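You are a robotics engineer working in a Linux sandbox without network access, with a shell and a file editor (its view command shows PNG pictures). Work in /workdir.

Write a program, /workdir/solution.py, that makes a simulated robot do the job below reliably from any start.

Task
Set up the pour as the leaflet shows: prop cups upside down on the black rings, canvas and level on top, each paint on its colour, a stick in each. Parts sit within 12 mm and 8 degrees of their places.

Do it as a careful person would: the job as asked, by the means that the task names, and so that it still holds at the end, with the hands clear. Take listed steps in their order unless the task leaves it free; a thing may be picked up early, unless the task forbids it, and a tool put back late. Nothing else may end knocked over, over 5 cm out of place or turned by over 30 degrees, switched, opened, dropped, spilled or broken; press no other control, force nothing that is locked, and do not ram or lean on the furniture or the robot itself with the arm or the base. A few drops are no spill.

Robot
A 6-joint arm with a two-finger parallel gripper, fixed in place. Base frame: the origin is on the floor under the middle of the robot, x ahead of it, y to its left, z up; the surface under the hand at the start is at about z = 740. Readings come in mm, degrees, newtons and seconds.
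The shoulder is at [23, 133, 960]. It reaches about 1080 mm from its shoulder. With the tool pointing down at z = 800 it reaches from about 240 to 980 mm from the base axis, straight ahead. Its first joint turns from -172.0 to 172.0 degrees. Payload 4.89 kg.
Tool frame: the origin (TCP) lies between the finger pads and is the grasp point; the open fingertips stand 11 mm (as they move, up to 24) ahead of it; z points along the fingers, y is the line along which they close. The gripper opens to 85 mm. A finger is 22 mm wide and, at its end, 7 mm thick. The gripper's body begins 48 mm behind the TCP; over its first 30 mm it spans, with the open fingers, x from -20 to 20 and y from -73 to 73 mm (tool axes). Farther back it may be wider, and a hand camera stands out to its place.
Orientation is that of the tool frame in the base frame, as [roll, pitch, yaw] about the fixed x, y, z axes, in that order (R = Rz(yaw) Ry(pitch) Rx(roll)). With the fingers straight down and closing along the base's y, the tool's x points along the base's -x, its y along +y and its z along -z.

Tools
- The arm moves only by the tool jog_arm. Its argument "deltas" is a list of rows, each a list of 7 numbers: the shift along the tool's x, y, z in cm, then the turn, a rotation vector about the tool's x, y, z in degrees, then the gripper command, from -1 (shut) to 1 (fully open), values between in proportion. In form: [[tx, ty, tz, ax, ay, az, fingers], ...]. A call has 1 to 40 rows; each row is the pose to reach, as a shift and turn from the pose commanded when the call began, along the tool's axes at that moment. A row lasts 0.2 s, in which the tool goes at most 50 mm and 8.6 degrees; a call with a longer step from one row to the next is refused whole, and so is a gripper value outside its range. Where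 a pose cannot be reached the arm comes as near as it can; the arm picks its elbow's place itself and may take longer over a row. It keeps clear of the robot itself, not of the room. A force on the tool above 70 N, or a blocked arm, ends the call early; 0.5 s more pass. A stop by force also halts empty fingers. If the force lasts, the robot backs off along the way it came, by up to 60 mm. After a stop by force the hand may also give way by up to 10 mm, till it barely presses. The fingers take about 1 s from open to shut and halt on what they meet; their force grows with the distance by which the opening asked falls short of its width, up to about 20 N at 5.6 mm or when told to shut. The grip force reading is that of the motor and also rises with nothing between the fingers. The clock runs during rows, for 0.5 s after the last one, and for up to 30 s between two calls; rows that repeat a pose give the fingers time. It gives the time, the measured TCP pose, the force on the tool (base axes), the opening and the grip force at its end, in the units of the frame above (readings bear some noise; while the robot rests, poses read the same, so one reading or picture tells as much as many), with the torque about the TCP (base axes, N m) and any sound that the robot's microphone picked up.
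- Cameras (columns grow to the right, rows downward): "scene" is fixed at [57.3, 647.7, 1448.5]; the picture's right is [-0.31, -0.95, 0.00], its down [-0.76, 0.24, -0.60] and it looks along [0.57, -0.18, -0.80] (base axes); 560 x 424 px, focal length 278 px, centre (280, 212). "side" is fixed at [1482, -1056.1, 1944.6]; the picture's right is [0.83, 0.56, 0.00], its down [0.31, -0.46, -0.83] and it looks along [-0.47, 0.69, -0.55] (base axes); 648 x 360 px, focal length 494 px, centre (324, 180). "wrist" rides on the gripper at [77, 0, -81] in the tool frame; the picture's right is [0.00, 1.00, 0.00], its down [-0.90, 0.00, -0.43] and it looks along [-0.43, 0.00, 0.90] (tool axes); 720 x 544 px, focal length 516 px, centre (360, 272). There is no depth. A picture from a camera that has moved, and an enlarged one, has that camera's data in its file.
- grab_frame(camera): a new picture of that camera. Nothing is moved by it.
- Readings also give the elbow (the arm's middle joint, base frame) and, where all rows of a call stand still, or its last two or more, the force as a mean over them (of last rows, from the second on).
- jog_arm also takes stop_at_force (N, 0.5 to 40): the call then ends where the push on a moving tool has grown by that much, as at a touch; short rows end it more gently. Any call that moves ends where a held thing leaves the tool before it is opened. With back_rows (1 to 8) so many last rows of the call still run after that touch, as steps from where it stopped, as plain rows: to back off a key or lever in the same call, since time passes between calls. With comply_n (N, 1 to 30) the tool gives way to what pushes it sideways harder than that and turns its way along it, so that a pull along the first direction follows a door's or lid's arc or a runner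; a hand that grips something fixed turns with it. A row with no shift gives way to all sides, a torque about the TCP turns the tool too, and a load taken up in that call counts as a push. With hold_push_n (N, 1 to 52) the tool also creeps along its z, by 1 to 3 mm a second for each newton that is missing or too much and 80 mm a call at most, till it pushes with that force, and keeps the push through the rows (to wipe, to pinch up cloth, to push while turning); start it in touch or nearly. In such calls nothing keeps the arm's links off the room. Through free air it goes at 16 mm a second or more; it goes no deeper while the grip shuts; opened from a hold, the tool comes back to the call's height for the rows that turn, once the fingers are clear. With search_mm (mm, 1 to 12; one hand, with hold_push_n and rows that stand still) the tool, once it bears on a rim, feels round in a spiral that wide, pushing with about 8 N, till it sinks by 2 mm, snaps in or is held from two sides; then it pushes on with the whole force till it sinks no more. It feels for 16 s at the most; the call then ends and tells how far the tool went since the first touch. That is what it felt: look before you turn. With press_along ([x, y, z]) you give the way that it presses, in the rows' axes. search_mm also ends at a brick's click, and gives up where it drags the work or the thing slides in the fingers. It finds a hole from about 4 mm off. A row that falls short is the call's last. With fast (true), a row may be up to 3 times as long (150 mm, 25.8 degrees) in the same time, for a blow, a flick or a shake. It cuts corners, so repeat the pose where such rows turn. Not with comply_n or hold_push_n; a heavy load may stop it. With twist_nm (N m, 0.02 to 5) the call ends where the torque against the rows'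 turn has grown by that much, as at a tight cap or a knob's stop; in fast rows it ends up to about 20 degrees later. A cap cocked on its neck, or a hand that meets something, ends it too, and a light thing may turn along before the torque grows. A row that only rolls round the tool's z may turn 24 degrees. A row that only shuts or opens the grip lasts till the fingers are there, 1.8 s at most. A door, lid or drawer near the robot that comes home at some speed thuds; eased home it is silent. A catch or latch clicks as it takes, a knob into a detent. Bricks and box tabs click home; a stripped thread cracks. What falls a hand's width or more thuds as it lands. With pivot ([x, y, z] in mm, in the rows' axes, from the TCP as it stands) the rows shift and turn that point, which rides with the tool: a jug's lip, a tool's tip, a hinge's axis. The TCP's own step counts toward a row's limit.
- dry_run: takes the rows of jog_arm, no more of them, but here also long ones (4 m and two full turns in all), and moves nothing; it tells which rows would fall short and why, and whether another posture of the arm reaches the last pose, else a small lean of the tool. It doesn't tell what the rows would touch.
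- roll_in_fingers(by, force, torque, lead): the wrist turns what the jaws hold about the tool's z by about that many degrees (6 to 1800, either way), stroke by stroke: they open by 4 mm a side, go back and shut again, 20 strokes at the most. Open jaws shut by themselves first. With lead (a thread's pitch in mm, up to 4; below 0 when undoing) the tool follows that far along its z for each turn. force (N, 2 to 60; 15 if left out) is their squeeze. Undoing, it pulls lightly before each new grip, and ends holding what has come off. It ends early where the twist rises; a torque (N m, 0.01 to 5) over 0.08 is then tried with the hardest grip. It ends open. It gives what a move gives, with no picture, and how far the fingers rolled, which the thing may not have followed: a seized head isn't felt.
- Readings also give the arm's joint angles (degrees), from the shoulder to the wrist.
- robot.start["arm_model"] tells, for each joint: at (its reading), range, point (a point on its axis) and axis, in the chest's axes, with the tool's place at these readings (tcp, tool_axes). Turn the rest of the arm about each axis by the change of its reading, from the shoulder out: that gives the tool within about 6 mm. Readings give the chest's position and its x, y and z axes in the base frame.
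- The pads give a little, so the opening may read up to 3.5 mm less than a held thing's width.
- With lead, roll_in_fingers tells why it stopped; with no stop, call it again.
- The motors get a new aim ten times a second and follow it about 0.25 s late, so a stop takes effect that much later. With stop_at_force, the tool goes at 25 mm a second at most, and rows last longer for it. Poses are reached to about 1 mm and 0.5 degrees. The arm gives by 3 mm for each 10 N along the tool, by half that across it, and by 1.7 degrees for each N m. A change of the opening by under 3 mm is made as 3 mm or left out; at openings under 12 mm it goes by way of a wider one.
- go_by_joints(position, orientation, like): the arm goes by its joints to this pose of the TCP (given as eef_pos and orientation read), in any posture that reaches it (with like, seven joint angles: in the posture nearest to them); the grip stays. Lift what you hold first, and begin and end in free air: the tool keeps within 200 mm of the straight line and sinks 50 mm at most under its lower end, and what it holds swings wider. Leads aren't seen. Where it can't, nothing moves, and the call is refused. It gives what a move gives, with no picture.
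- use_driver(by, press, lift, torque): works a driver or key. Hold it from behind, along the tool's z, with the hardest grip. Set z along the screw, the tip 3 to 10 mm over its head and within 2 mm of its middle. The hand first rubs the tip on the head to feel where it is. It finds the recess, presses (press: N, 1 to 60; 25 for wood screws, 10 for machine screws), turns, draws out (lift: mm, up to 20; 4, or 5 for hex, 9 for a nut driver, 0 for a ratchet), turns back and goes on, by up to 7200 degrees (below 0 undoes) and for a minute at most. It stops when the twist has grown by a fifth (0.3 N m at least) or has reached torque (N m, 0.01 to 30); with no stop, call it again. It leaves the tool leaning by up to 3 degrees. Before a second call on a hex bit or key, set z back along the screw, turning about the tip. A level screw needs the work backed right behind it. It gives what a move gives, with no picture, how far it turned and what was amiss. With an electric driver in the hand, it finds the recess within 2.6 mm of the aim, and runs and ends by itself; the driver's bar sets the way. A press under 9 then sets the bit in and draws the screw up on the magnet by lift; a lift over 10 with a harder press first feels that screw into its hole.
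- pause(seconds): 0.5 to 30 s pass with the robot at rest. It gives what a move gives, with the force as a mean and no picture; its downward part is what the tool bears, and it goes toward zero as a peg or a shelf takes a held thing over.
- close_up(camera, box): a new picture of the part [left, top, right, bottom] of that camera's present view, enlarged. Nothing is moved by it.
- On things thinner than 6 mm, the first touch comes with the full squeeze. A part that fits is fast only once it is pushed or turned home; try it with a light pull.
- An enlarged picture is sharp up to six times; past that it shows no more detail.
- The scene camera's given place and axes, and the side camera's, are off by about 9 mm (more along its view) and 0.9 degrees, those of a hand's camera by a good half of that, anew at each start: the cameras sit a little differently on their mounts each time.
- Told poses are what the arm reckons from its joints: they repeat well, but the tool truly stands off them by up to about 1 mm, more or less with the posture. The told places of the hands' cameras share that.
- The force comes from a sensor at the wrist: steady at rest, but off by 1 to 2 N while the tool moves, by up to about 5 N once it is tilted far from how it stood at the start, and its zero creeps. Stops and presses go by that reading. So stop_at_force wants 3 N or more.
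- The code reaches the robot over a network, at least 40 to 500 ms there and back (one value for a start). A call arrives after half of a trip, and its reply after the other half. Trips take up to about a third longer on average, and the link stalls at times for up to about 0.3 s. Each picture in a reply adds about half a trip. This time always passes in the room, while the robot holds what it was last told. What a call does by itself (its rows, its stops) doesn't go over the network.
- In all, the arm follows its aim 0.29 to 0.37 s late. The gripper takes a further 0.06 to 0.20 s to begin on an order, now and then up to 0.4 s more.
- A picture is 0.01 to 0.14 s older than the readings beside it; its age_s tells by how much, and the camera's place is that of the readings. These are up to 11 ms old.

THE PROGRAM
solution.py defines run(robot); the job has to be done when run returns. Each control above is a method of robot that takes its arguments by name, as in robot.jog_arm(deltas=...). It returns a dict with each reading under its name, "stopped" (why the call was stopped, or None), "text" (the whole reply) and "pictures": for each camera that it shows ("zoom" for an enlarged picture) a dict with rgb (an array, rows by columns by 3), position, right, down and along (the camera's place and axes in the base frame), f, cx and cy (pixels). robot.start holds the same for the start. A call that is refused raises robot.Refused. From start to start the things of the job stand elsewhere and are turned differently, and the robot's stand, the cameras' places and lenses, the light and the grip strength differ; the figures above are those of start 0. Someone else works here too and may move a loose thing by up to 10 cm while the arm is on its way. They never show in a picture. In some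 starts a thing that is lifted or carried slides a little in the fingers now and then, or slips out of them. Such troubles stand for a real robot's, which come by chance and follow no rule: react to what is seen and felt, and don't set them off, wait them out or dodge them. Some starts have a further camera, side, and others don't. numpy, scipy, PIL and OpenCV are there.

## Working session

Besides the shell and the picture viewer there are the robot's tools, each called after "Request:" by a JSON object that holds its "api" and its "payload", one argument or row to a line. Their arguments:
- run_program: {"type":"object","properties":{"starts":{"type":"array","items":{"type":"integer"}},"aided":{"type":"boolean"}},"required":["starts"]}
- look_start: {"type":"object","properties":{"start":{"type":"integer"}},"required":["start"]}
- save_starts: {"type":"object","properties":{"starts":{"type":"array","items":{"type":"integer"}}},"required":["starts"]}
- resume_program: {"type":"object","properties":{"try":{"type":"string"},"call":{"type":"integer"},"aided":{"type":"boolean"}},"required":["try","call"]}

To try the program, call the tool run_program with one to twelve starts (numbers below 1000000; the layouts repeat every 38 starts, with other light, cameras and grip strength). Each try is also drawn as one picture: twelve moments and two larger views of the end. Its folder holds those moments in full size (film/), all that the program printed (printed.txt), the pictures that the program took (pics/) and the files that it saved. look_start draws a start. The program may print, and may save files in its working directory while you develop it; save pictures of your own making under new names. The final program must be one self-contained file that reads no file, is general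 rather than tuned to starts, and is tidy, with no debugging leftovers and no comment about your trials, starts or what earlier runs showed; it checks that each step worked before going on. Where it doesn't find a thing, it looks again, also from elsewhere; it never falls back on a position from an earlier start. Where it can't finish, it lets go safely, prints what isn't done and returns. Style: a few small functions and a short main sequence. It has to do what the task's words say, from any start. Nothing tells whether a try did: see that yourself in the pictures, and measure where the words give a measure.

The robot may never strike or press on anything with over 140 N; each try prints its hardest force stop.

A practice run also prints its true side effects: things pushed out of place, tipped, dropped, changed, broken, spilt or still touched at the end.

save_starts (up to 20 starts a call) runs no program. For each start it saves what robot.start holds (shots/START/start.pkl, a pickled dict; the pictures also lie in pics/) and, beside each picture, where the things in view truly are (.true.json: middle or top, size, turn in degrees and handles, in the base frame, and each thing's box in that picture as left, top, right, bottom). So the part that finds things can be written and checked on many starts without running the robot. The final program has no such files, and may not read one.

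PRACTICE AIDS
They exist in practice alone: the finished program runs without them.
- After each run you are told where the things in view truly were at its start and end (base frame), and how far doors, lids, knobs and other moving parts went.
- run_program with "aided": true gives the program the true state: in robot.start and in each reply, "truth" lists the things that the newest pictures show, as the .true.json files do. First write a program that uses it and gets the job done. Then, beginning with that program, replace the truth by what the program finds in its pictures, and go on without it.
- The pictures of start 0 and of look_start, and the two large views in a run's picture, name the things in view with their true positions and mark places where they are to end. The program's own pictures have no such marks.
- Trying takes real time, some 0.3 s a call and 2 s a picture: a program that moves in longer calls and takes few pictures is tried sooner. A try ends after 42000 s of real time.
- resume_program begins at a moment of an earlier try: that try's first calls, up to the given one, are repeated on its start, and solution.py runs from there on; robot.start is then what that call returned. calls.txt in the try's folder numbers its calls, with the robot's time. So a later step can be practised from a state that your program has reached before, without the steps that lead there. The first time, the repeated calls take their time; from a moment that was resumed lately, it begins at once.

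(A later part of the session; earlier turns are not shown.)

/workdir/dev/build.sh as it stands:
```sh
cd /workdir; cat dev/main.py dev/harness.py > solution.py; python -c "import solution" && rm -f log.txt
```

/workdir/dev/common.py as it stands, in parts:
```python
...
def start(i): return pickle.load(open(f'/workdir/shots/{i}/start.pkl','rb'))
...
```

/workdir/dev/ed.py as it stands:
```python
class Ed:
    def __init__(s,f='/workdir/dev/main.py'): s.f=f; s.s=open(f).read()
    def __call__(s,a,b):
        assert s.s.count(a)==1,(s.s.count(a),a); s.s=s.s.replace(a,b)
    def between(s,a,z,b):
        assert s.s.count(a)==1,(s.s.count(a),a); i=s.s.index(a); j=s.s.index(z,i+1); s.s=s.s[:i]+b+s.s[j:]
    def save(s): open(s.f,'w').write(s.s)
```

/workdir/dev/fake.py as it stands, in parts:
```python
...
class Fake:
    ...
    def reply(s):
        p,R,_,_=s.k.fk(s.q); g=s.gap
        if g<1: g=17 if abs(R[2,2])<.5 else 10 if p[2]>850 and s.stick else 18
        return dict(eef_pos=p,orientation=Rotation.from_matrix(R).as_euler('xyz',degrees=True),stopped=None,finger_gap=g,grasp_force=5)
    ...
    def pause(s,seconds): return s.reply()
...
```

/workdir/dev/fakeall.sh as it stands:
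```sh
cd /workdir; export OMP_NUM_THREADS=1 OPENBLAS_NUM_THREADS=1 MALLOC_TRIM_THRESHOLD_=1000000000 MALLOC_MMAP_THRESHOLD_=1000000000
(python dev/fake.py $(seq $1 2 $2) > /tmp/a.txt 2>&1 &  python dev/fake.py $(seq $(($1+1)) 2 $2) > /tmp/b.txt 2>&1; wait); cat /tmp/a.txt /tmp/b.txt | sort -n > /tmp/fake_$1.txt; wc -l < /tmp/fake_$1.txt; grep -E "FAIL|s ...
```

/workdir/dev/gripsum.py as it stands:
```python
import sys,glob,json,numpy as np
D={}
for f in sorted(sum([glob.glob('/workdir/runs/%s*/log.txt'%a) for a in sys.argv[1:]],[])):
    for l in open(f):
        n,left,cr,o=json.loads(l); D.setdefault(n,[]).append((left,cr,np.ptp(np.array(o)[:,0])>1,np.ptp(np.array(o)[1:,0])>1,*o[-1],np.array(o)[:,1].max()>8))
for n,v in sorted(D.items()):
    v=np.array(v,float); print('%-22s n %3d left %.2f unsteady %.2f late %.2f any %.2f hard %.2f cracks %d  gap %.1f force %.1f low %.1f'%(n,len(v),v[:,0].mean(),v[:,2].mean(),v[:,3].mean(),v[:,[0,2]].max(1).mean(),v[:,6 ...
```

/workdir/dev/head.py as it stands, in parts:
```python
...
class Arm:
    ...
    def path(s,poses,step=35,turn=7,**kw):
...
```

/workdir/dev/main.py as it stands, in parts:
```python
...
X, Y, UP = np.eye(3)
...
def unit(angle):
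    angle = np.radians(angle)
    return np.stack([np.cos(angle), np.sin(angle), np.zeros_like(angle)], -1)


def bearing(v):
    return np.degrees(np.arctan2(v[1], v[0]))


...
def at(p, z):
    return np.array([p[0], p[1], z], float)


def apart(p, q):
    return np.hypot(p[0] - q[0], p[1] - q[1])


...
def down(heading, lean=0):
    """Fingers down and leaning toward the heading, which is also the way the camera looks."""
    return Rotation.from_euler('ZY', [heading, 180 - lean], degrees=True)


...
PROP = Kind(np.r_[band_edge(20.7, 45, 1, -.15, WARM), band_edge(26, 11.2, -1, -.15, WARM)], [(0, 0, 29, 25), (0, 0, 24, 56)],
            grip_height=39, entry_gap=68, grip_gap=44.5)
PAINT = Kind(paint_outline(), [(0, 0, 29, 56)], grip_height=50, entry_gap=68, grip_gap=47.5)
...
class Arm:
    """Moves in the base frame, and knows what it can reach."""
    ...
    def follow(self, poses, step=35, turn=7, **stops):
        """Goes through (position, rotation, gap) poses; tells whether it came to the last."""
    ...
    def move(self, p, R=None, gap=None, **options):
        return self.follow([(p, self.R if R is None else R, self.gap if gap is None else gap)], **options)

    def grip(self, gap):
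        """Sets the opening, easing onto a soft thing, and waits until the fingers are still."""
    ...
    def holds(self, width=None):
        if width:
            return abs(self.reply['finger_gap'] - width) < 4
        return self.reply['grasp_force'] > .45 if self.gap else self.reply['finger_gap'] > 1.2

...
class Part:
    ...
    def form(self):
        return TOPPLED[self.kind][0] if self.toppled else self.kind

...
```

```bash
cd /workdir && for s in 0 103 122 2; do echo $s; python dev/gripsum.py 037_start$s | cut -c1-125; done; python - <<'E'
import json,glob,numpy as np
for f in sorted(glob.glob('/workdir/runs/053*/log.txt')):
    D={}
    for l in open(f):
        n,left,cr,o=json.loads(l); D.setdefault(n,[]).append(o[-1][1])
    print(f[14:26],' | '.join('%s %s'%(n[:14],np.percentile(v,[5,25,50]).round(1)) for n,v in sorted(D.items()) if 'r0.0' in n))
E
```

```text
0
paint L0 ramp 47.5     n  20 left 0.10 unsteady 0.20 late 0.20 any 0.20 hard 0.05 cracks 0  gap 48.6 force 3.2 low 0.2
paint L0 ramp 48.5     n  18 left 0.39 unsteady 0.50 late 0.33 any 0.50 hard 0.22 cracks 0  gap 49.3 force 2.5 low 0.0
paint L0 ramp 49.5     n  23 left 0.39 unsteady 0.30 late 0.09 any 0.39 hard 0.00 cracks 0  gap 50.0 force 2.0 low 0.9
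paint L0 ramp 50.5     n  24 left 0.46 unsteady 0.38 late 0.25 any 0.46 hard 0.04 cracks 0  gap 51.0 force 1.6 low 0.4
paint L32 ramp 47.5    n  18 left 0.39 unsteady 0.39 late 0.28 any 0.50 hard 0.17 cracks 0  gap 49.1 force 2.8 low 0.1
paint L32 ramp 48.5    n  23 left 0.35 unsteady 0.43 late 0.39 any 0.48 hard 0.22 cracks 0  gap 49.6 force 2.7 low 1.9
paint L32 ramp 49.5    n  24 left 0.25 unsteady 0.25 late 0.08 any 0.25 hard 0.00 cracks 0  gap 50.3 force 1.9 low 1.5
prop L0 ramp 45.0      n  20 left 0.30 unsteady 0.30 late 0.15 any 0.30 hard 0.05 cracks 0  gap 45.2 force 1.6 low 0.7
prop L0 ramp 45.5      n  21 left 0.48 unsteady 0.38 late 0.19 any 0.48 hard 0.05 cracks 0  gap 45.9 force 1.9 low 0.7
prop L0 ramp 46.0      n  16 left 0.56 unsteady 0.31 late 0.12 any 0.56 hard 0.06 cracks 0  gap 46.9 force 1.7 low 0.9
prop L32 ramp 44.5     n  16 left 0.44 unsteady 0.69 late 0.44 any 0.69 hard 0.12 cracks 0  gap 45.0 force 1.9 low 0.0
prop L32 ramp 45.5     n  24 left 0.42 unsteady 0.46 late 0.08 any 0.46 hard 0.04 cracks 0  gap 45.9 force 1.6 low 0.9
prop L32 ramp 46.5     n  23 left 0.17 unsteady 0.13 late 0.04 any 0.17 hard 0.00 cracks 0  gap 46.2 force 1.2 low 0.5
103
paint L0 ramp 47.5     n  22 left 0.05 unsteady 0.05 late 0.00 any 0.05 hard 0.00 cracks 0  gap 49.3 force 2.2 low 1.6
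paint L0 ramp 48.5     n  30 left 0.00 unsteady 0.00 late 0.00 any 0.00 hard 0.00 cracks 0  gap 49.6 force 1.6 low 1.1
paint L0 ramp 49.5     n  20 left 0.40 unsteady 0.35 late 0.10 any 0.50 hard 0.00 cracks 0  gap 50.6 force 1.4 low 0.9
paint L0 ramp 50.5     n  26 left 0.00 unsteady 0.00 late 0.00 any 0.00 hard 0.00 cracks 0  gap 51.2 force 1.4 low 0.6
paint L32 ramp 47.5    n  15 left 0.00 unsteady 0.00 late 0.00 any 0.00 hard 0.00 cracks 0  gap 49.3 force 2.2 low 1.4
paint L32 ramp 48.5    n  25 left 0.08 unsteady 0.04 late 0.00 any 0.08 hard 0.00 cracks 0  gap 49.9 force 1.7 low 1.0
paint L32 ramp 49.5    n  12 left 0.25 unsteady 0.08 late 0.00 any 0.25 hard 0.00 cracks 0  gap 50.6 force 1.6 low 1.0
prop L0 ramp 45.0      n  24 left 0.17 unsteady 0.21 late 0.17 any 0.25 hard 0.00 cracks 0  gap 46.1 force 1.7 low 0.7
prop L0 ramp 45.5      n  16 left 0.19 unsteady 0.00 late 0.00 any 0.19 hard 0.00 cracks 0  gap 46.7 force 1.8 low 0.9
prop L0 ramp 46.0      n  24 left 0.12 unsteady 0.08 late 0.04 any 0.12 hard 0.00 cracks 0  gap 47.0 force 1.2 low 0.6
prop L32 ramp 44.5     n  18 left 0.22 unsteady 0.56 late 0.17 any 0.56 hard 0.22 cracks 0  gap 45.4 force 1.1 low 0.6
prop L32 ramp 45.5     n  21 left 0.10 unsteady 0.14 late 0.05 any 0.14 hard 0.00 cracks 0  gap 46.1 force 1.2 low 0.3
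prop L32 ramp 46.5     n  17 left 0.18 unsteady 0.12 late 0.00 any 0.24 hard 0.06 cracks 0  gap 47.4 force 0.9 low 0.2
122
paint L0 ramp 47.5     n  27 left 0.26 unsteady 0.11 late 0.04 any 0.26 hard 0.00 cracks 0  gap 47.9 force 1.6 low 0.9
paint L0 ramp 48.5     n  17 left 0.18 unsteady 0.00 late 0.00 any 0.18 hard 0.00 cracks 0  gap 49.0 force 1.0 low 0.4
paint L0 ramp 49.5     n  20 left 0.05 unsteady 0.05 late 0.00 any 0.10 hard 0.05 cracks 0  gap 50.2 force 0.8 low 0.3
paint L0 ramp 50.5     n  24 left 0.00 unsteady 0.00 late 0.00 any 0.00 hard 0.00 cracks 0  gap 50.5 force 0.1 low 0.0
paint L32 ramp 47.5    n  19 left 0.21 unsteady 0.05 late 0.00 any 0.21 hard 0.00 cracks 0  gap 48.3 force 1.6 low 0.5
paint L32 ramp 48.5    n  18 left 0.22 unsteady 0.11 late 0.00 any 0.22 hard 0.00 cracks 0  gap 48.8 force 1.1 low 0.6
paint L32 ramp 49.5    n  25 left 0.08 unsteady 0.04 late 0.00 any 0.08 hard 0.00 cracks 0  gap 50.2 force 0.7 low 0.1
prop L0 ramp 45.0      n  20 left 0.00 unsteady 0.00 late 0.00 any 0.00 hard 0.00 cracks 0  gap 45.6 force 1.4 low 0.0
prop L0 ramp 45.5      n  17 left 0.00 unsteady 0.00 late 0.00 any 0.00 hard 0.00 cracks 0  gap 46.0 force 0.1 low 0.0
prop L0 ramp 46.0      n  22 left 0.00 unsteady 0.00 late 0.00 any 0.00 hard 0.00 cracks 0  gap 46.4 force 0.1 low 0.0
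prop L32 ramp 44.5     n  24 left 0.42 unsteady 0.12 late 0.00 any 0.42 hard 0.04 cracks 0  gap 44.8 force 0.8 low 0.2
prop L32 ramp 45.5     n  14 left 0.07 unsteady 0.00 late 0.00 any 0.07 hard 0.00 cracks 0  gap 46.0 force 0.6 low 0.2
prop L32 ramp 46.5     n  23 left 0.00 unsteady 0.00 late 0.00 any 0.00 hard 0.00 cracks 0  gap 46.7 force 0.5 low 0.0
2
paint L0 ramp 47.5     n  33 left 0.27 unsteady 0.09 late 0.00 any 0.30 hard 0.03 cracks 1  gap 48.0 force 1.4 low 0.8
paint L0 ramp 48.5     n  17 left 0.00 unsteady 0.00 late 0.00 any 0.00 hard 0.00 cracks 0  gap 49.2 force 0.9 low 0.6
paint L0 ramp 49.5     n  15 left 0.13 unsteady 0.07 late 0.00 any 0.13 hard 0.07 cracks 0  gap 49.6 force 1.3 low 0.5
paint L0 ramp 50.5     n  24 left 0.04 unsteady 0.00 late 0.00 any 0.04 hard 0.00 cracks 0  gap 50.4 force 0.2 low 0.0
paint L32 ramp 47.5    n  20 left 0.35 unsteady 0.00 late 0.00 any 0.35 hard 0.00 cracks 0  gap 48.4 force 1.0 low 0.6
paint L32 ramp 48.5    n  22 left 0.09 unsteady 0.09 late 0.05 any 0.14 hard 0.05 cracks 0  gap 49.2 force 1.1 low 0.2
paint L32 ramp 49.5    n  19 left 0.16 unsteady 0.05 late 0.00 any 0.16 hard 0.00 cracks 0  gap 50.0 force 0.6 low 0.1
prop L0 ramp 45.0      n  22 left 0.14 unsteady 0.09 late 0.00 any 0.18 hard 0.00 cracks 0  gap 45.6 force 1.7 low 0.7
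prop L0 ramp 45.5      n  14 left 0.00 unsteady 0.00 late 0.00 any 0.00 hard 0.00 cracks 0  gap 46.0 force 1.4 low 0.6
prop L0 ramp 46.0      n  21 left 0.00 unsteady 0.00 late 0.00 any 0.00 hard 0.00 cracks 0  gap 46.4 force 0.4 low 0.0
prop L32 ramp 44.5     n  19 left 0.37 unsteady 0.16 late 0.00 any 0.37 hard 0.00 cracks 0  gap 44.8 force 0.7 low 0.2
prop L32 ramp 45.5     n  20 left 0.35 unsteady 0.05 late 0.00 any 0.35 hard 0.05 cracks 0  gap 46.0 force 0.6 low 0.2
prop L32 ramp 46.5     n  24 left 0.00 unsteady 0.00 late 0.00 any 0.00 hard 0.00 cracks 0  gap 47.2 force 0.9 low 0.0
053_start122 paint L0 47.5  [1.  1.4 1.7] | paint L0 49.5  [0.2 0.5 0.9] | prop L0 44.5 r [1.  1.4 1.6] | prop L0 45.5 r [0.  0.1 1. ] | prop L24 44.5  [0.9 1.3 1.5] | prop L24 46.0  [0.1 0.7 1.2]
053_start13/ paint L0 47.5  [1.1 1.4 1.6] | paint L0 49.5  [0.5 0.9 1.2] | prop L0 44.5 r [1.2 1.5 1.7] | prop L0 45.5 r [0.  0.6 1.2] | prop L24 44.5  [0.9 1.4 1.6] | prop L24 46.0  [0.2 1.  1.4]
053_start179 paint L0 47.5  [1.  1.4 1.8] | paint L0 49.5  [0.3 0.7 1. ] | prop L0 44.5 r [0.2 1.  1.4] | prop L0 45.5 r [0.  0.  0.1] | prop L24 44.5  [0.5 1.1 1.3] | prop L24 46.0  [0.  0.  0.1]
053_start2/l paint L0 47.5  [0.8 1.1 1.4] | paint L0 49.5  [0.  0.2 0.6] | prop L0 44.5 r [1.2 1.4 1.8] | prop L0 45.5 r [0.1 1.  1.3] | prop L24 44.5  [0.7 1.2 1.5] | prop L24 46.0  [0.1 0.9 1.2]
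```

```bash
cd /workdir && cat > dev/gripz.py <<'E'


import json
class Spy:
    def __init__(s,r): s.r,s.start,s.left,s.crack=r,r.start,0,0
    def __getattr__(s,n):
        def call(**k):
            o=getattr(s.r,n)(**k); s.left+='left the tool' in (o.get('stopped') or ''); s.crack+='crack' in str(o.get('heard')); return o
        return call
def trial(robot,arm,F,NAME,N,kind,leans,PLANS):
    g=np.random.default_rng(int(arm.p[0]*10)+7)
    T=sorted((t for t in robot.start['truth'] if NAME in t['name']),key=lambda t:np.hypot(*t['centre'][:2]))[:4]
    n=0
    def where(c):
        return min((np.array(t['centre']) for t in robot.grab_frame(camera='wrist')['truth'] if NAME in t['name']),key=lambda q:apart(q,c),default=c)
    for t in T:
        c=np.array(t["centre"]); h=bearing(c); R=down(h)
        if np.hypot(*c[:2])>965: break
        arm.move(at(arm.p,950),gap=68); arm.move(at(c,950),R); arm.move(at(c,840)); c=where(c); home=c.copy(); robot.crack=0; k=0
        while n<N and k<N/2 and not robot.crack and abs(c[2]-768)<2 and apart(c,home)<25:
            name=list(PLANS)[g.integers(len(PLANS))]; lean=leans[g.integers(len(leans))]; n+=1; k+=1; robot.left=0
            Rl=down(h,lean); p=at(c,740+kind.grip_height-10+g.uniform(-.7,.7))-Rl.apply(UP)*10+unit(h+90)*g.uniform(-1,1)
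            arm.move(at(p,830),Rl,68); arm.move(p,step=10); offs,least=PLANS[name]
            for off in offs:
                arm.grip(kind.grip_gap+off)
                if arm.reply['grasp_force']>least: break
            f0,l0=arm.reply['grasp_force'],robot.left; q=p+home*(1,1,0)-c*(1,1,0)+14*UP; u=unit(h+90)*9
            ok=arm.follow([(q+s*u,Rl,arm.gap) for s in (0,1,0,-1,0,1,0,-1,0,1,0,-1,0,1,0,0)])
            f1,l1=arm.reply['grasp_force'],robot.left-l0
            f2=robot.pause(seconds=.5)['grasp_force']
            arm.move(q-15*UP,step=1.5,stop_at_force=3); arm.grip(68); arm.move(at(arm.p,835),R,step=15); c=where(c)
            print(json.dumps([NAME[:4]+' L%d '%lean+name,int(off),f0,l0,ok,f1,f2,l1,robot.crack,round(apart(c,home),1),c[2]]),file=F)
        arm.move(at(arm.p,950),R)
        if n>=N: break
def run(robot):
    robot=Spy(robot); arm=Arm(robot); F=open('log.txt','w',buffering=1)
    trial(robot,arm,F,'prop',44,PROP,(0,24),{'fixed':((0,),0),'adapt':((3,2,1,0,-1),1)})
    trial(robot,arm,F,'banded',36,PAINT,(0,),{'fixed':((0,),0),'adapt':((4,3,2,1,0),1)})
E
cat > dev/gripzsum.py <<'E'
import sys,glob,json,numpy as np,collections
D={}
for f in sorted(sum([glob.glob('/workdir/runs/%s*/log.txt'%a) for a in sys.argv[1:]],[])):
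    for l in open(f):
        n,*v=json.loads(l); D.setdefault(n,[]).append(v)
for n,v in sorted(D.items()):
    off,f0,l0,ok,f1,f2,l1,cr,d,z=np.array(v,float).T
    print('%-16s n %3d offs %s f0 %s chatter %.2f | f1 %s left %.3f notok %.3f f1low %.3f bothlow %.3f cracks %d moved>5 %d tipped %d'%(n,len(v),dict(sorted(collections.Counter(off.astype(int).tolist()).items())),np.percentile(f0,[5,50]).round(1),(l0>0).mean(),np.percentile(f1,[5,50]).round(1),(l1>0).mean(),1-ok.mean(),(f1<=.45).mean(),(np.maximum(f1,f2)<=.45).mean(),cr.sum(),(d>5).sum(),(abs(z-768)>2).sum()))
E
cat dev/main.py dev/gripz.py > solution.py && python -c "import solution"
```

```text
(no output)
```

Request:
{"api": "run_program", "payload": {
  "starts": [0,2,103,122,179,192,198,201],
  "aided": true
}}

```text
start 0: the program ran to its end; ended at 2453 s after 1305 calls; force stops 0; side effects: none; picture: runs/054_start0/film.png
truly, at the start (base frame, mm): marked pouring tray middle [480.0, 392.0, 746.0], turned -53.0 degrees; empty prop cup middle [352.0, 653.0, 768.0], turned -44.0 degrees; empty prop cup middle [269.0, 738.0, 768.0], turned -51.0 degrees; empty prop cup middle [441.0, 739.0, 768.0], turned -45.0 degrees; empty prop cup middle [407.0, 865.0, 768.0], turned -79.0 degrees; oblong blank canvas middle [248.0, 564.0, 788.0], turned -44.0 degrees; pocket level middle [652.0, 511.0, 754.0], turned 111.0 degrees; pink banded cup middle [930.0, 258.0, 768.0], turned -115.0 degrees; short stir stick middle [765.0, 282.0, 803.0], turned -45.0 degrees; blue banded cup middle [770.0, -38.0, 768.0], turned 178.0 degrees; short stir stick middle [793.0, 253.0, 803.0], turned -45.0 degrees; purple banded cup middle [849.0, 317.0, 768.0], turned -25.0 degrees; short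 stir stick middle [819.0, 227.0, 803.0], turned 135.0 degrees; teal banded cup middle [797.0, 124.0, 768.0], turned 148.0 degrees; short stir stick middle [847.0, 199.0, 803.0], turned 135.0 degrees; stick holder middle [806.0, 240.0, 758.0], turned -45.0 degrees
truly, at the end (base frame, mm): marked pouring tray middle [480.0, 392.0, 746.0], turned -53.0 degrees; empty prop cup middle [353.0, 653.0, 768.0], turned -41.0 degrees; empty prop cup middle [269.0, 738.0, 768.0], turned -59.0 degrees; empty prop cup middle [441.0, 739.0, 768.0], turned -45.0 degrees; empty prop cup middle [407.0, 865.0, 768.0], turned -79.0 degrees; oblong blank canvas middle [248.0, 564.0, 788.0], turned -44.0 degrees; pocket level middle [652.0, 511.0, 754.0], turned 111.0 degrees; pink banded cup middle [930.0, 258.0, 768.0], turned -115.0 degrees; short stir stick middle [765.0, 282.0, 803.0], turned -45.0 degrees; blue banded cup middle [770.0, -38.0, 768.0], turned 177.0 degrees; short stir stick middle [793.0, 253.0, 803.0], turned -45.0 degrees; purple banded cup middle [849.0, 317.0, 768.0], turned -25.0 degrees; short stir stick middle [819.0, 227.0, 803.0], turned 135.0 degrees; teal banded cup middle [797.0, 124.0, 768.0], turned 137.0 degrees; short stir stick middle [847.0, 199.0, 803.0], turned 135.0 degrees; stick holder middle [806.0, 240.0, 758.0], turned -45.0 degrees

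start 2: the program ran to its end; ended at 2609 s after 1358 calls; force stops 0; side effects: pour cup purple broken; picture: runs/054_start2/film.png
truly, at the start (base frame, mm): marked pouring tray middle [464.0, 410.0, 746.0], turned -45.0 degrees; empty prop cup middle [476.0, 652.0, 768.0], turned -39.0 degrees; empty prop cup middle [268.0, 715.0, 768.0], turned -43.0 degrees; empty prop cup middle [432.0, 753.0, 768.0], turned -33.0 degrees; empty prop cup middle [338.0, 660.0, 768.0], turned -61.0 degrees; oblong blank canvas middle [209.0, 566.0, 788.0], turned -62.0 degrees; pocket level middle [627.0, 519.0, 754.0], turned -79.0 degrees; pink banded cup middle [714.0, 155.0, 768.0], turned 111.0 degrees; short stir stick middle [799.0, 284.0, 803.0], turned -46.0 degrees; blue banded cup middle [579.0, 114.0, 768.0], turned -109.0 degrees; short stir stick middle [827.0, 255.0, 803.0], turned -46.0 degrees; purple banded cup middle [764.0, 391.0, 768.0], turned -52.0 degrees; short stir stick middle [853.0, 229.0, 803.0], turned 134.0 degrees; teal banded cup middle [926.0, 358.0, 768.0], turned 16.0 degrees; short stir stick middle [880.0, 200.0, 803.0], turned 134.0 degrees; canvas rest block middle [209.0, 566.0, 760.0], turned -62.0 degrees
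truly, at the end (base frame, mm): marked pouring tray middle [464.0, 410.0, 746.0], turned -45.0 degrees; empty prop cup middle [476.0, 652.0, 768.0], turned -39.0 degrees; empty prop cup middle [269.0, 715.0, 768.0], turned -33.0 degrees; empty prop cup middle [432.0, 753.0, 768.0], turned -33.0 degrees; empty prop cup middle [338.0, 660.0, 768.0], turned -66.0 degrees; oblong blank canvas middle [209.0, 566.0, 788.0], turned -62.0 degrees; pocket level middle [627.0, 519.0, 754.0], turned -79.0 degrees; pink banded cup middle [700.0, 63.0, 768.0], turned 110.0 degrees; short stir stick middle [799.0, 284.0, 803.0], turned -46.0 degrees; blue banded cup middle [580.0, 115.0, 768.0], turned -117.0 degrees; short stir stick middle [827.0, 255.0, 803.0], turned -46.0 degrees; purple banded cup middle [764.0, 391.0, 768.0], turned -50.0 degrees; short stir stick middle [853.0, 229.0, 803.0], turned 134.0 degrees; teal banded cup middle [926.0, 358.0, 768.0], turned 16.0 degrees; short stir stick middle [880.0, 200.0, 803.0], turned 134.0 degrees; stick holder middle [840.0, 242.0, 758.0], turned -46.0 degrees

start 103: the program ran to its end; ended at 3044 s after 1352 calls; force stops 0; side effects: none; picture: runs/054_start103/film.png
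truly, at the start (base frame, mm): marked pouring tray middle [552.0, 418.0, 746.0], turned -40.0 degrees; empty prop cup middle [409.0, 653.0, 768.0], turned -56.0 degrees; empty prop cup middle [338.0, 742.0, 768.0], turned -42.0 degrees; empty prop cup middle [479.0, 747.0, 768.0], turned -72.0 degrees; empty prop cup middle [583.0, 802.0, 768.0], turned -39.0 degrees; oblong blank canvas middle [278.0, 579.0, 788.0], turned -58.0 degrees; pocket level middle [574.0, 696.0, 754.0], turned -42.0 degrees; pink banded cup middle [740.0, 62.0, 768.0], turned 164.0 degrees; short stir stick middle [911.0, 306.0, 803.0], turned -70.0 degrees; blue banded cup middle [677.0, 160.0, 768.0], turned -59.0 degrees; short stir stick middle [924.0, 269.0, 803.0], turned -70.0 degrees; purple banded cup middle [855.0, 32.0, 768.0], turned 7.0 degrees; short stir stick middle [937.0, 234.0, 803.0], turned 110.0 degrees; teal banded cup middle [783.0, 235.0, 768.0], turned -69.0 degrees; short stir stick middle [950.0, 197.0, 803.0], turned 110.0 degrees
truly, at the end (base frame, mm): marked pouring tray middle [552.0, 418.0, 746.0], turned -40.0 degrees; empty prop cup middle [410.0, 655.0, 768.0], turned -53.0 degrees; empty prop cup middle [338.0, 742.0, 768.0], turned -37.0 degrees; empty prop cup middle [479.0, 747.0, 768.0], turned -72.0 degrees; empty prop cup middle [583.0, 802.0, 768.0], turned -39.0 degrees; oblong blank canvas middle [278.0, 579.0, 788.0], turned -58.0 degrees; pocket level middle [574.0, 696.0, 754.0], turned -42.0 degrees; pink banded cup middle [740.0, 62.0, 768.0], turned 159.0 degrees; short stir stick middle [911.0, 306.0, 803.0], turned -70.0 degrees; blue banded cup middle [678.0, 161.0, 768.0], turned -64.0 degrees; short stir stick middle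 [924.0, 269.0, 803.0], turned -70.0 degrees; purple banded cup middle [855.0, 32.0, 768.0], turned 7.0 degrees; short stir stick middle [937.0, 234.0, 803.0], turned 110.0 degrees; teal banded cup middle [783.0, 235.0, 768.0], turned -69.0 degrees; short stir stick middle [950.0, 197.0, 803.0], turned 110.0 degrees; stick holder middle [930.0, 252.0, 758.0], turned -70.0 degrees

start 122: the program ran to its end; ended at 2606 s after 1318 calls; force stops 0; side effects: none; picture: runs/054_start122/film.png
truly, at the start (base frame, mm): marked pouring tray middle [379.0, 406.0, 746.0], turned -49.0 degrees; empty prop cup middle [244.0, 689.0, 768.0], turned -63.0 degrees; empty prop cup middle [152.0, 770.0, 768.0], turned -48.0 degrees; empty prop cup middle [360.0, 738.0, 768.0], turned -43.0 degrees; empty prop cup middle [295.0, 816.0, 768.0], turned -75.0 degrees; oblong blank canvas middle [128.0, 575.0, 788.0], turned -68.0 degrees; pocket level middle [456.0, 650.0, 754.0], turned -22.0 degrees; pink banded cup middle [672.0, 243.0, 768.0], turned 108.0 degrees; short stir stick middle [663.0, 421.0, 803.0], turned -37.0 degrees; blue banded cup middle [596.0, 131.0, 768.0], turned -1.0 degrees; short stir stick middle [695.0, 397.0, 803.0], turned -37.0 degrees; purple banded cup middle [799.0, 269.0, 768.0], turned 26.0 degrees; short stir stick middle [724.0, 375.0, 803.0], turned 143.0 degrees; teal banded cup middle [790.0, 143.0, 768.0], turned 153.0 degrees; short stir stick middle [756.0, 351.0, 803.0], turned 143.0 degrees; canvas rest block middle [128.0, 575.0, 760.0], turned -68.0 degrees
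truly, at the end (base frame, mm): marked pouring tray middle [379.0, 406.0, 746.0], turned -49.0 degrees; empty prop cup middle [245.0, 690.0, 768.0], turned -61.0 degrees; empty prop cup middle [152.0, 770.0, 768.0], turned -50.0 degrees; empty prop cup middle [360.0, 738.0, 768.0], turned -43.0 degrees; empty prop cup middle [295.0, 816.0, 768.0], turned -75.0 degrees; oblong blank canvas middle [128.0, 575.0, 788.0], turned -68.0 degrees; pocket level middle [456.0, 650.0, 754.0], turned -22.0 degrees; pink banded cup middle [672.0, 243.0, 768.0], turned 97.0 degrees; short stir stick middle [663.0, 421.0, 803.0], turned -37.0 degrees; blue banded cup middle [596.0, 131.0, 768.0], turned 10.0 degrees; short stir stick middle [695.0, 397.0, 803.0], turned -37.0 degrees; purple banded cup middle [799.0, 269.0, 768.0], turned 26.0 degrees; short stir stick middle [724.0, 375.0, 803.0], turned 143.0 degrees; teal banded cup middle [790.0, 143.0, 768.0], turned 153.0 degrees; short stir stick middle [756.0, 351.0, 803.0], turned 143.0 degrees; stick holder middle [709.0, 386.0, 758.0], turned -37.0 degrees

start 179: the program ran to its end; ended at 2655 s after 1310 calls; force stops 0; side effects: pour prop1 broken; picture: runs/054_start179/film.png
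truly, at the start (base frame, mm): marked pouring tray middle [552.0, 418.0, 746.0], turned -40.0 degrees; empty prop cup middle [409.0, 653.0, 768.0], turned -56.0 degrees; empty prop cup middle [338.0, 742.0, 768.0], turned -42.0 degrees; empty prop cup middle [479.0, 747.0, 768.0], turned -72.0 degrees; empty prop cup middle [583.0, 802.0, 768.0], turned -39.0 degrees; oblong blank canvas middle [279.0, 579.0, 788.0], turned -58.0 degrees; pocket level middle [575.0, 696.0, 754.0], turned -42.0 degrees; pink banded cup middle [740.0, 62.0, 768.0], turned 164.0 degrees; short stir stick middle [911.0, 306.0, 803.0], turned -70.0 degrees; blue banded cup middle [677.0, 160.0, 768.0], turned -59.0 degrees; short stir stick middle [924.0, 268.0, 803.0], turned -70.0 degrees; purple banded cup middle [855.0, 32.0, 768.0], turned 7.0 degrees; short stir stick middle [937.0, 234.0, 803.0], turned 110.0 degrees; teal banded cup middle [783.0, 234.0, 768.0], turned -69.0 degrees; short stir stick middle [950.0, 196.0, 803.0], turned 110.0 degrees; canvas rest block middle [279.0, 579.0, 760.0], turned -58.0 degrees
truly, at the end (base frame, mm): marked pouring tray middle [552.0, 418.0, 746.0], turned -40.0 degrees; empty prop cup middle [410.0, 653.0, 768.0], turned -57.0 degrees; empty prop cup middle [338.0, 742.0, 768.0], turned -37.0 degrees; empty prop cup middle [482.0, 750.0, 768.0], turned -69.0 degrees; empty prop cup middle [583.0, 802.0, 768.0], turned -39.0 degrees; oblong blank canvas middle [279.0, 579.0, 788.0], turned -58.0 degrees; pocket level middle [575.0, 696.0, 754.0], turned -42.0 degrees; pink banded cup middle [740.0, 61.0, 768.0], turned 159.0 degrees; short stir stick middle [911.0, 306.0, 803.0], turned -70.0 degrees; blue banded cup middle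 [743.0, 154.0, 768.0], turned -64.0 degrees; short stir stick middle [924.0, 268.0, 803.0], turned -70.0 degrees; purple banded cup middle [855.0, 32.0, 768.0], turned 7.0 degrees; short stir stick middle [937.0, 234.0, 803.0], turned 110.0 degrees; teal banded cup middle [783.0, 234.0, 768.0], turned -69.0 degrees; short stir stick middle [950.0, 196.0, 803.0], turned 110.0 degrees; stick holder middle [931.0, 251.0, 758.0], turned -70.0 degrees

start 192: the program ran to its end; ended at 2722 s after 1325 calls; force stops 0; side effects: none; picture: runs/054_start192/film.png
truly, at the start (base frame, mm): marked pouring tray middle [464.0, 410.0, 746.0], turned -45.0 degrees; empty prop cup middle [476.0, 652.0, 768.0], turned -39.0 degrees; empty prop cup middle [268.0, 715.0, 768.0], turned -43.0 degrees; empty prop cup middle [432.0, 753.0, 768.0], turned -33.0 degrees; empty prop cup middle [338.0, 660.0, 768.0], turned -61.0 degrees; oblong blank canvas middle [209.0, 566.0, 788.0], turned -62.0 degrees; pocket level middle [627.0, 519.0, 754.0], turned -79.0 degrees; pink banded cup middle [714.0, 155.0, 768.0], turned 111.0 degrees; short stir stick middle [799.0, 284.0, 803.0], turned -46.0 degrees; blue banded cup middle [579.0, 114.0, 768.0], turned -109.0 degrees; short stir stick middle [827.0, 255.0, 803.0], turned -46.0 degrees; purple banded cup middle [764.0, 391.0, 768.0], turned -52.0 degrees; teal banded cup middle [926.0, 358.0, 768.0], turned 16.0 degrees; stick holder middle [840.0, 242.0, 758.0], turned -46.0 degrees
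truly, at the end (base frame, mm): marked pouring tray middle [464.0, 410.0, 746.0], turned -45.0 degrees; empty prop cup middle [476.0, 652.0, 768.0], turned -39.0 degrees; empty prop cup middle [270.0, 716.0, 768.0], turned -32.0 degrees; empty prop cup middle [432.0, 753.0, 768.0], turned -33.0 degrees; empty prop cup middle [338.0, 659.0, 768.0], turned -66.0 degrees; oblong blank canvas middle [209.0, 566.0, 788.0], turned -62.0 degrees; pocket level middle [627.0, 519.0, 754.0], turned -79.0 degrees; pink banded cup middle [714.0, 155.0, 768.0], turned 115.0 degrees; blue banded cup middle [579.0, 114.0, 768.0], turned -117.0 degrees; short stir stick middle [827.0, 255.0, 803.0], turned -46.0 degrees; purple banded cup middle [764.0, 391.0, 768.0], turned -52.0 degrees; short stir stick middle [853.0, 229.0, 803.0], turned 134.0 degrees; teal banded cup middle [926.0, 358.0, 768.0], turned 16.0 degrees; short stir stick middle [880.0, 200.0, 803.0], turned 134.0 degrees; stick holder middle [840.0, 242.0, 758.0], turned -46.0 degrees

start 198: the program ran to its end; ended at 2888 s after 1354 calls; force stops 0; side effects: pour cup pink broken; pour cup blue broken; picture: runs/054_start198/film.png
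truly, at the start (base frame, mm): marked pouring tray middle [379.0, 406.0, 746.0], turned -49.0 degrees; empty prop cup middle [244.0, 689.0, 768.0], turned -63.0 degrees; empty prop cup middle [152.0, 770.0, 768.0], turned -48.0 degrees; empty prop cup middle [360.0, 738.0, 768.0], turned -43.0 degrees; empty prop cup middle [295.0, 816.0, 768.0], turned -75.0 degrees; oblong blank canvas middle [128.0, 575.0, 788.0], turned -68.0 degrees; pocket level middle [456.0, 650.0, 754.0], turned -22.0 degrees; pink banded cup middle [672.0, 243.0, 768.0], turned 108.0 degrees; short stir stick middle [663.0, 421.0, 803.0], turned -37.0 degrees; blue banded cup middle [596.0, 131.0, 768.0], turned -1.0 degrees; short stir stick middle [695.0, 397.0, 803.0], turned -37.0 degrees; purple banded cup middle [799.0, 269.0, 768.0], turned 26.0 degrees; short stir stick middle [724.0, 375.0, 803.0], turned 143.0 degrees; teal banded cup middle [790.0, 143.0, 768.0], turned 153.0 degrees; short stir stick middle [756.0, 351.0, 803.0], turned 143.0 degrees
truly, at the end (base frame, mm): marked pouring tray middle [379.0, 406.0, 746.0], turned -49.0 degrees; empty prop cup middle [244.0, 689.0, 768.0], turned -61.0 degrees; empty prop cup middle [153.0, 770.0, 768.0], turned -50.0 degrees; empty prop cup middle [360.0, 738.0, 768.0], turned -43.0 degrees; empty prop cup middle [295.0, 816.0, 768.0], turned -75.0 degrees; oblong blank canvas middle [128.0, 575.0, 788.0], turned -68.0 degrees; pocket level middle [456.0, 650.0, 754.0], turned -22.0 degrees; pink banded cup middle [673.0, 243.0, 768.0], turned 105.0 degrees; short stir stick middle [663.0, 421.0, 803.0], turned -37.0 degrees; blue banded cup middle [597.0, 132.0, 768.0], turned -1.0 degrees; short stir stick middle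 [695.0, 397.0, 803.0], turned -37.0 degrees; purple banded cup middle [799.0, 269.0, 768.0], turned 21.0 degrees; short stir stick middle [724.0, 375.0, 803.0], turned 143.0 degrees; teal banded cup middle [789.0, 142.0, 768.0], turned 153.0 degrees; short stir stick middle [756.0, 351.0, 803.0], turned 143.0 degrees; stick holder middle [709.0, 386.0, 758.0], turned -37.0 degrees

start 201: the program ran to its end; ended at 2489 s after 1279 calls; force stops 0; side effects: none; picture: runs/054_start201/film.png
truly, at the start (base frame, mm): marked pouring tray middle [496.0, 520.0, 746.0], turned -43.0 degrees; empty prop cup middle [373.0, 781.0, 768.0], turned -36.0 degrees; empty prop cup middle [282.0, 873.0, 768.0], turned -33.0 degrees; empty prop cup middle [536.0, 788.0, 768.0], turned -64.0 degrees; empty prop cup middle [430.0, 866.0, 768.0], turned -75.0 degrees; oblong blank canvas middle [242.0, 699.0, 788.0], turned -38.0 degrees; pocket level middle [619.0, 708.0, 754.0], turned -171.0 degrees; pink banded cup middle [958.0, 401.0, 768.0], turned -39.0 degrees; short stir stick middle [763.0, 506.0, 803.0], turned -32.0 degrees; blue banded cup middle [859.0, 129.0, 768.0], turned 113.0 degrees; short stir stick middle [797.0, 485.0, 803.0], turned -32.0 degrees; purple banded cup middle [701.0, 194.0, 768.0], turned 91.0 degrees; short stir stick middle [829.0, 466.0, 803.0], turned 148.0 degrees; teal banded cup middle [765.0, 354.0, 768.0], turned 33.0 degrees; short stir stick middle [863.0, 444.0, 803.0], turned 148.0 degrees; stick holder middle [813.0, 475.0, 758.0], turned -32.0 degrees
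truly, at the end (base frame, mm): marked pouring tray middle [496.0, 520.0, 746.0], turned -43.0 degrees; empty prop cup middle [372.0, 782.0, 768.0], turned -39.0 degrees; empty prop cup middle [282.0, 874.0, 768.0], turned -34.0 degrees; empty prop cup middle [536.0, 788.0, 768.0], turned -64.0 degrees; empty prop cup middle [430.0, 866.0, 768.0], turned -75.0 degrees; oblong blank canvas middle [242.0, 699.0, 788.0], turned -38.0 degrees; pocket level middle [619.0, 708.0, 754.0], turned -171.0 degrees; pink banded cup middle [958.0, 401.0, 768.0], turned -39.0 degrees; short stir stick middle [763.0, 506.0, 803.0], turned -32.0 degrees; blue banded cup middle [859.0, 129.0, 768.0], turned 113.0 degrees; short stir stick middle [797.0, 485.0, 803.0], turned -32.0 degrees; purple banded cup middle [702.0, 194.0, 768.0], turned 93.0 degrees; short stir stick middle [829.0, 466.0, 803.0], turned 148.0 degrees; teal banded cup middle [765.0, 354.0, 768.0], turned 25.0 degrees; short stir stick middle [863.0, 444.0, 803.0], turned 148.0 degrees; stick holder middle [813.0, 475.0, 758.0], turned -32.0 degrees
```

```bash
cd /workdir && cp dev/main_v049.py solution.py && python dev/gripzsum.py 054; python - <<'E'
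import json,glob
for f in sorted(glob.glob('/workdir/runs/054*/log.txt')):
    for i,l in enumerate(open(f)):
        v=json.loads(l)
        if v[8] or not v[4] or v[7] or v[5]<=.45 or v[9]>5: print(f[18:26],i,l.strip())
E
```

```text
band L0 adapt    n 165 offs {0: 6, 1: 9, 2: 14, 3: 56, 4: 80} f0 [1.1 1.4] chatter 0.28 | f1 [0.6 1.2] left 0.000 notok 0.000 f1low 0.018 bothlow 0.006 cracks 0 moved>5 1 tipped 0
band L0 fixed    n 120 offs {0: 120} f0 [1.2 2.6] chatter 0.21 | f1 [1.2 2.5] left 0.008 notok 0.000 f1low 0.000 bothlow 0.000 cracks 3 moved>5 0 tipped 0
prop L0 adapt    n  83 offs {-1: 1, 0: 6, 1: 22, 2: 38, 3: 16} f0 [1.1 1.6] chatter 0.11 | f1 [0.  1.2] left 0.060 notok 0.048 f1low 0.265 bothlow 0.265 cracks 0 moved>5 0 tipped 0
prop L0 fixed    n  91 offs {0: 91} f0 [0.9 1.7] chatter 0.30 | f1 [0.  1.5] left 0.143 notok 0.121 f1low 0.264 bothlow 0.264 cracks 0 moved>5 2 tipped 0
prop L24 adapt   n  88 offs {-1: 5, 0: 11, 1: 11, 2: 24, 3: 37} f0 [1.1 1.4] chatter 0.30 | f1 [0.  1.1] left 0.011 notok 0.000 f1low 0.261 bothlow 0.205 cracks 0 moved>5 11 tipped 0
prop L24 fixed   n  90 offs {0: 90} f0 [0.5 1.4] chatter 0.40 | f1 [0.  1.2] left 0.067 notok 0.067 f1low 0.122 bothlow 0.089 cracks 1 moved>5 0 tipped 0
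start0/l 12 ["prop L24 adapt", 3, 1.1, 0, true, 0.0, 0.0, 0, 0, 8.6, 768.0]
start0/l 13 ["prop L24 adapt", 2, 1.3, 1, true, 0.1, 0.5, 0, 0, 0.0, 768.0]
start0/l 15 ["prop L24 adapt", 3, 1.1, 1, true, 0.0, 0.0, 0, 0, 6.7, 768.0]
start0/l 42 ["prop L0 adapt", 2, 2.0, 0, true, 0.1, 0.1, 0, 0, 1.4, 768.0]
start103 21 ["prop L24 fixed", 0, 1.1, 0, false, 0.0, 0.0, 1, 0, 2.2, 768.0]
start103 27 ["prop L24 adapt", 2, 1.2, 0, true, 0.4, 1.2, 0, 0, 1.0, 768.0]
start103 31 ["prop L24 adapt", 0, 1.2, 0, true, 0.3, 0.8, 0, 0, 1.0, 768.0]
start122 3 ["prop L0 adapt", 2, 1.1, 0, true, 0.1, 0.1, 0, 0, 1.4, 768.0]
start122 11 ["prop L24 adapt", 3, 1.6, 0, true, 0.2, 0.1, 0, 0, 1.0, 768.0]
start122 12 ["prop L24 adapt", 3, 1.7, 0, true, 1.4, 1.3, 0, 0, 5.4, 768.0]
start122 14 ["prop L24 adapt", 3, 1.4, 0, true, 0.1, 0.0, 0, 0, 1.4, 768.0]
start122 15 ["prop L24 adapt", 1, 1.3, 0, true, 1.6, 1.9, 0, 0, 6.7, 768.0]
start122 16 ["prop L0 fixed", 0, 2.0, 0, true, 1.9, 2.2, 0, 0, 6.7, 768.0]
start122 17 ["prop L0 fixed", 0, 0.7, 0, true, 1.4, 0.4, 0, 0, 8.1, 768.0]
start122 29 ["prop L24 adapt", 1, 1.3, 0, true, 0.3, 0.6, 0, 0, 1.0, 768.0]
start122 34 ["prop L0 fixed", 0, 2.3, 2, true, 0.0, 0.0, 0, 0, 1.0, 768.0]
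start122 40 ["prop L24 adapt", 2, 1.3, 0, true, 0.0, 0.0, 0, 0, 5.1, 768.0]
start122 42 ["prop L0 fixed", 0, 1.8, 2, true, 0.0, 0.0, 0, 0, 1.0, 768.0]
start179 5 ["prop L24 fixed", 0, 0.5, 1, true, 1.1, 0.6, 0, 1, 1.0, 768.0]
start179 7 ["prop L24 adapt", 3, 1.6, 0, true, 0.1, 0.0, 0, 0, 5.4, 768.0]
start179 10 ["prop L0 adapt", 3, 1.1, 0, true, 0.0, 0.0, 0, 0, 0.0, 768.0]
start179 17 ["prop L24 fixed", 0, 1.8, 0, false, 0.1, 0.0, 1, 0, 3.2, 768.0]
start179 21 ["prop L24 fixed", 0, 1.7, 0, false, 0.0, 0.0, 1, 0, 2.0, 768.0]
start179 25 ["prop L0 fixed", 0, 1.0, 0, true, 0.0, 0.0, 0, 0, 1.4, 768.0]
start179 28 ["prop L0 adapt", 2, 1.9, 0, true, 0.1, 0.0, 0, 0, 1.4, 768.0]
start179 30 ["prop L0 fixed", 0, 1.1, 0, true, 0.0, 0.1, 0, 0, 1.0, 768.0]
start179 33 ["prop L24 adapt", 3, 1.7, 0, true, 0.0, 0.0, 0, 0, 5.0, 768.0]
start179 34 ["prop L24 adapt", 2, 1.2, 0, true, 0.4, 0.7, 0, 0, 0.0, 768.0]
start179 37 ["prop L0 adapt", 1, 1.9, 0, true, 0.0, 0.0, 0, 0, 2.2, 768.0]
start179 38 ["prop L0 adapt", 1, 2.1, 0, false, 0.1, 0.1, 1, 0, 2.2, 768.0]
start179 42 ["prop L0 fixed", 0, 2.3, 0, true, 0.1, 0.1, 0, 0, 1.0, 768.0]
start179 43 ["prop L24 adapt", 2, 1.1, 0, true, 0.1, 0.1, 0, 0, 4.2, 768.0]
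start192 2 ["prop L0 adapt", 3, 1.7, 0, true, 0.2, 0.1, 0, 0, 1.0, 768.0]
start192 5 ["prop L0 fixed", 0, 2.0, 0, false, 0.1, 0.0, 1, 0, 3.6, 768.0]
start192 17 ["prop L0 fixed", 0, 1.6, 0, false, 0.1, 0.0, 1, 0, 3.6, 768.0]
start192 19 ["prop L0 adapt", 1, 2.3, 0, false, 0.1, 0.0, 1, 0, 3.0, 768.0]
start192 20 ["prop L24 fixed", 0, 1.7, 0, false, 0.1, 0.1, 1, 0, 4.2, 768.0]
start192 32 ["prop L0 adapt", 2, 1.6, 0, true, 0.1, 0.0, 0, 0, 0.0, 768.0]
start192 37 ["prop L0 fixed", 0, 1.7, 0, true, 0.0, 0.0, 0, 0, 1.0, 768.0]
start192 52 ["band L0 fixed", 0, 3.6, 0, true, 1.8, 1.5, 1, 0, 2.0, 768.0]
start198 1 ["prop L24 fixed", 0, 0.9, 0, true, 0.3, 1.1, 0, 0, 2.2, 768.0]
start198 4 ["prop L0 fixed", 0, 1.7, 1, true, 0.0, 0.0, 0, 0, 1.0, 768.0]
start198 5 ["prop L0 adapt", 0, 1.7, 0, true, 0.0, 0.1, 0, 0, 0.0, 768.0]
start198 6 ["prop L24 fixed", 0, 1.1, 0, true, 0.0, 0.0, 0, 0, 4.1, 768.0]
start198 8 ["prop L0 adapt", 0, 1.9, 0, true, 0.0, 0.1, 0, 0, 1.0, 768.0]
start198 9 ["prop L24 fixed", 0, 1.6, 0, true, 0.0, 0.0, 0, 0, 4.5, 768.0]
start198 10 ["prop L0 fixed", 0, 1.7, 0, false, 0.0, 0.0, 1, 0, 1.4, 768.0]
start198 11 ["prop L24 fixed", 0, 1.6, 0, false, 0.0, 0.0, 1, 0, 1.4, 768.0]
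start198 12 ["prop L0 fixed", 0, 2.1, 0, true, 0.1, 0.0, 0, 0, 0.0, 768.0]
start198 13 ["prop L24 adapt", 1, 1.1, 0, true, 0.2, 0.0, 0, 0, 5.0, 768.0]
start198 14 ["prop L24 fixed", 0, 0.1, 0, true, 0.4, 0.5, 0, 0, 1.4, 768.0]
start198 16 ["prop L24 fixed", 0, 0.8, 0, false, 0.1, 0.0, 1, 0, 3.6, 768.0]
start198 23 ["prop L0 fixed", 0, 2.4, 1, true, 0.1, 0.1, 0, 0, 1.4, 768.0]
start198 24 ["prop L0 fixed", 0, 1.6, 0, false, 0.1, 0.0, 1, 0, 3.0, 768.0]
start198 29 ["prop L0 fixed", 0, 1.4, 1, false, 0.0, 0.0, 1, 0, 0.0, 768.0]
start198 32 ["prop L24 adapt", 2, 1.3, 0, true, 0.0, 0.0, 0, 0, 5.1, 768.0]
start198 34 ["prop L24 adapt", 3, 1.4, 0, true, 0.0, 0.1, 0, 0, 4.0, 768.0]
start198 35 ["prop L0 adapt", 1, 1.6, 0, true, 0.0, 0.0, 0, 0, 0.0, 768.0]
start198 37 ["prop L24 adapt", 2, 1.4, 1, true, 0.0, 0.0, 0, 0, 4.1, 768.0]
start198 38 ["prop L24 adapt", -1, 2.4, 1, true, 0.9, 1.3, 1, 0, 1.0, 768.0]
start198 39 ["prop L0 adapt", 2, 1.4, 0, true, 0.0, 0.1, 0, 0, 2.0, 768.0]
start198 40 ["prop L0 fixed", 0, 1.2, 0, false, 0.1, 0.0, 1, 0, 2.0, 768.0]
start198 41 ["prop L0 adapt", 0, 2.1, 0, false, 0.0, 0.1, 1, 0, 2.2, 768.0]
start198 42 ["prop L0 adapt", 1, 2.1, 0, true, 0.1, 0.0, 0, 0, 1.4, 768.0]
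start198 43 ["prop L0 adapt", 1, 1.7, 0, true, 0.0, 0.0, 0, 0, 1.0, 768.0]
start198 49 ["band L0 fixed", 0, 1.2, 1, true, 1.2, 1.5, 0, 1, 1.4, 768.0]
start198 55 ["band L0 fixed", 0, 0.7, 1, true, 0.9, 1.4, 0, 1, 1.0, 768.0]
start198 78 ["band L0 adapt", 4, 1.3, 0, true, 0.3, 0.5, 0, 0, 0.0, 768.0]
start2/l 2 ["prop L0 fixed", 0, 2.1, 0, true, 0.0, 0.1, 1, 0, 1.4, 768.0]
start2/l 4 ["prop L0 adapt", 2, 1.8, 0, true, 0.0, 0.0, 0, 0, 1.0, 768.0]
start2/l 5 ["prop L24 adapt", 2, 1.6, 0, true, 0.1, 0.0, 0, 0, 6.3, 768.0]
start2/l 6 ["prop L24 fixed", 0, 0.9, 0, true, 0.4, 1.1, 0, 0, 0.0, 768.0]
start2/l 8 ["prop L0 adapt", 2, 1.7, 0, true, 0.1, 0.0, 0, 0, 1.4, 768.0]
start2/l 12 ["prop L0 fixed", 0, 2.1, 0, false, 0.1, 0.1, 1, 0, 3.0, 768.0]
start2/l 13 ["prop L0 adapt", 1, 1.5, 1, true, 0.1, 0.0, 0, 0, 1.0, 768.0]
start2/l 15 ["prop L0 fixed", 0, 2.4, 0, false, 0.1, 0.1, 1, 0, 2.0, 768.0]
start2/l 16 ["prop L24 adapt", 2, 1.5, 0, true, 0.1, 0.1, 0, 0, 5.8, 768.0]
start2/l 18 ["prop L24 adapt", 2, 1.5, 0, true, 0.1, 0.0, 0, 0, 5.8, 768.0]
start2/l 26 ["prop L24 adapt", 3, 1.2, 0, true, 0.0, 0.0, 0, 0, 4.1, 768.0]
start2/l 30 ["prop L0 fixed", 0, 1.6, 0, true, 0.1, 0.1, 1, 0, 1.0, 768.0]
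start2/l 34 ["prop L0 adapt", 1, 1.7, 0, true, 0.0, 0.1, 1, 0, 1.0, 768.0]
start2/l 35 ["prop L0 fixed", 0, 2.6, 1, true, 0.0, 0.0, 0, 0, 1.4, 768.0]
start2/l 38 ["prop L0 fixed", 0, 2.0, 1, true, 0.1, 0.1, 0, 0, 1.0, 768.0]
start2/l 42 ["prop L0 fixed", 0, 2.4, 0, false, 0.0, 0.1, 1, 0, 4.1, 768.0]
start2/l 62 ["band L0 adapt", 0, 0.1, 0, true, 0.1, 0.1, 0, 0, 31.0, 768.0]
start2/l 75 ["band L0 adapt", 1, 1.1, 0, true, 0.3, 1.0, 0, 0, 1.0, 768.0]
start2/l 76 ["band L0 fixed", 0, 1.5, 2, true, 1.2, 1.3, 0, 1, 0.0, 768.0]
start201 16 ["prop L0 fixed", 0, 2.3, 0, false, 0.0, 0.1, 1, 0, 2.0, 768.0]
start201 23 ["prop L24 adapt", 3, 1.6, 0, true, 0.1, 0.0, 0, 0, 3.2, 768.0]
start201 33 ["prop L0 adapt", 1, 1.5, 0, false, 0.0, 0.1, 1, 0, 1.0, 768.0]
start201 34 ["prop L0 fixed", 0, 1.8, 0, false, 0.0, 0.0, 1, 0, 5.0, 768.0]
start201 35 ["prop L0 adapt", 1, 1.7, 1, true, 0.1, 0.2, 0, 0, 1.4, 768.0]
start201 40 ["prop L24 adapt", 2, 1.7, 0, true, 0.0, 0.1, 0, 0, 7.3, 768.0]
```

```bash
cd /workdir/dev && cp main.py main_v052.py && cat > /tmp/e.py <<'E'
import sys; sys.path.insert(0,'/workdir/dev')
from ed import Ed
rep=Ed()
rep("    grip_gap: float = 0\n","    grip_gaps: tuple = (0,)\n")
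rep("grip_gap=44.5)","grip_gaps=(45.5, 44.5, 43.5))")
rep("grip_gap=47.5)","grip_gaps=(50.5, 49.5, 48.5, 47.5))")
rep("grip_gap=45,","grip_gaps=(45, 44),")
rep('''    """Grips a part from above; tells whether it is held."""''','''    """Grips a part from above, a thin cup only until it is plainly felt; tells whether it is held."""''')
rep('''    arm.grip(part.form.grip_gap)
    return arm.holds()
''','''    for gap in part.form.grip_gaps:
        arm.grip(gap)
        if arm.reply['grasp_force'] > 1.1:
            break
    return arm.holds()
''')
rep('''        return self.reply['grasp_force'] > .45 if self.gap else self.reply['finger_gap'] > 1.2
''','''        if not self.gap:
            return self.reply['finger_gap'] > 1.2
        return self.reply['grasp_force'] > .45 or self.robot.pause(seconds=.5)['grasp_force'] > .45
''')
rep.save()
E
python /tmp/e.py && grep -n "holds(" main.py && cd /workdir && bash dev/build.sh && (time bash dev/fakeall.sh 0 37)
```

```text
391:            if 'left the tool' in (self.reply['stopped'] or '') and self.holds():
414:    def holds(self, width=None):
628:                if arrived or load and not arm.holds():
814:    return arm.holds()
828:    if not arm.holds():
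943:    return arm.holds(17)
951:        if arm.move(at(arm.p, 850), step=10) and arm.move(over_props, R, step=20, turn=4) and arm.holds():
954:        elif arm.holds():
995:    if score > SURE and take(arm, stick, arm.R) and arm.holds(10) and arm.move(arm.p + UP * 45, step=10):
1044:        if arm.holds():
1107:    if arm.gap < 55 and arm.holds():
38
real	7m44.346s
user	15m11.310s
sys	0m0.758s
```

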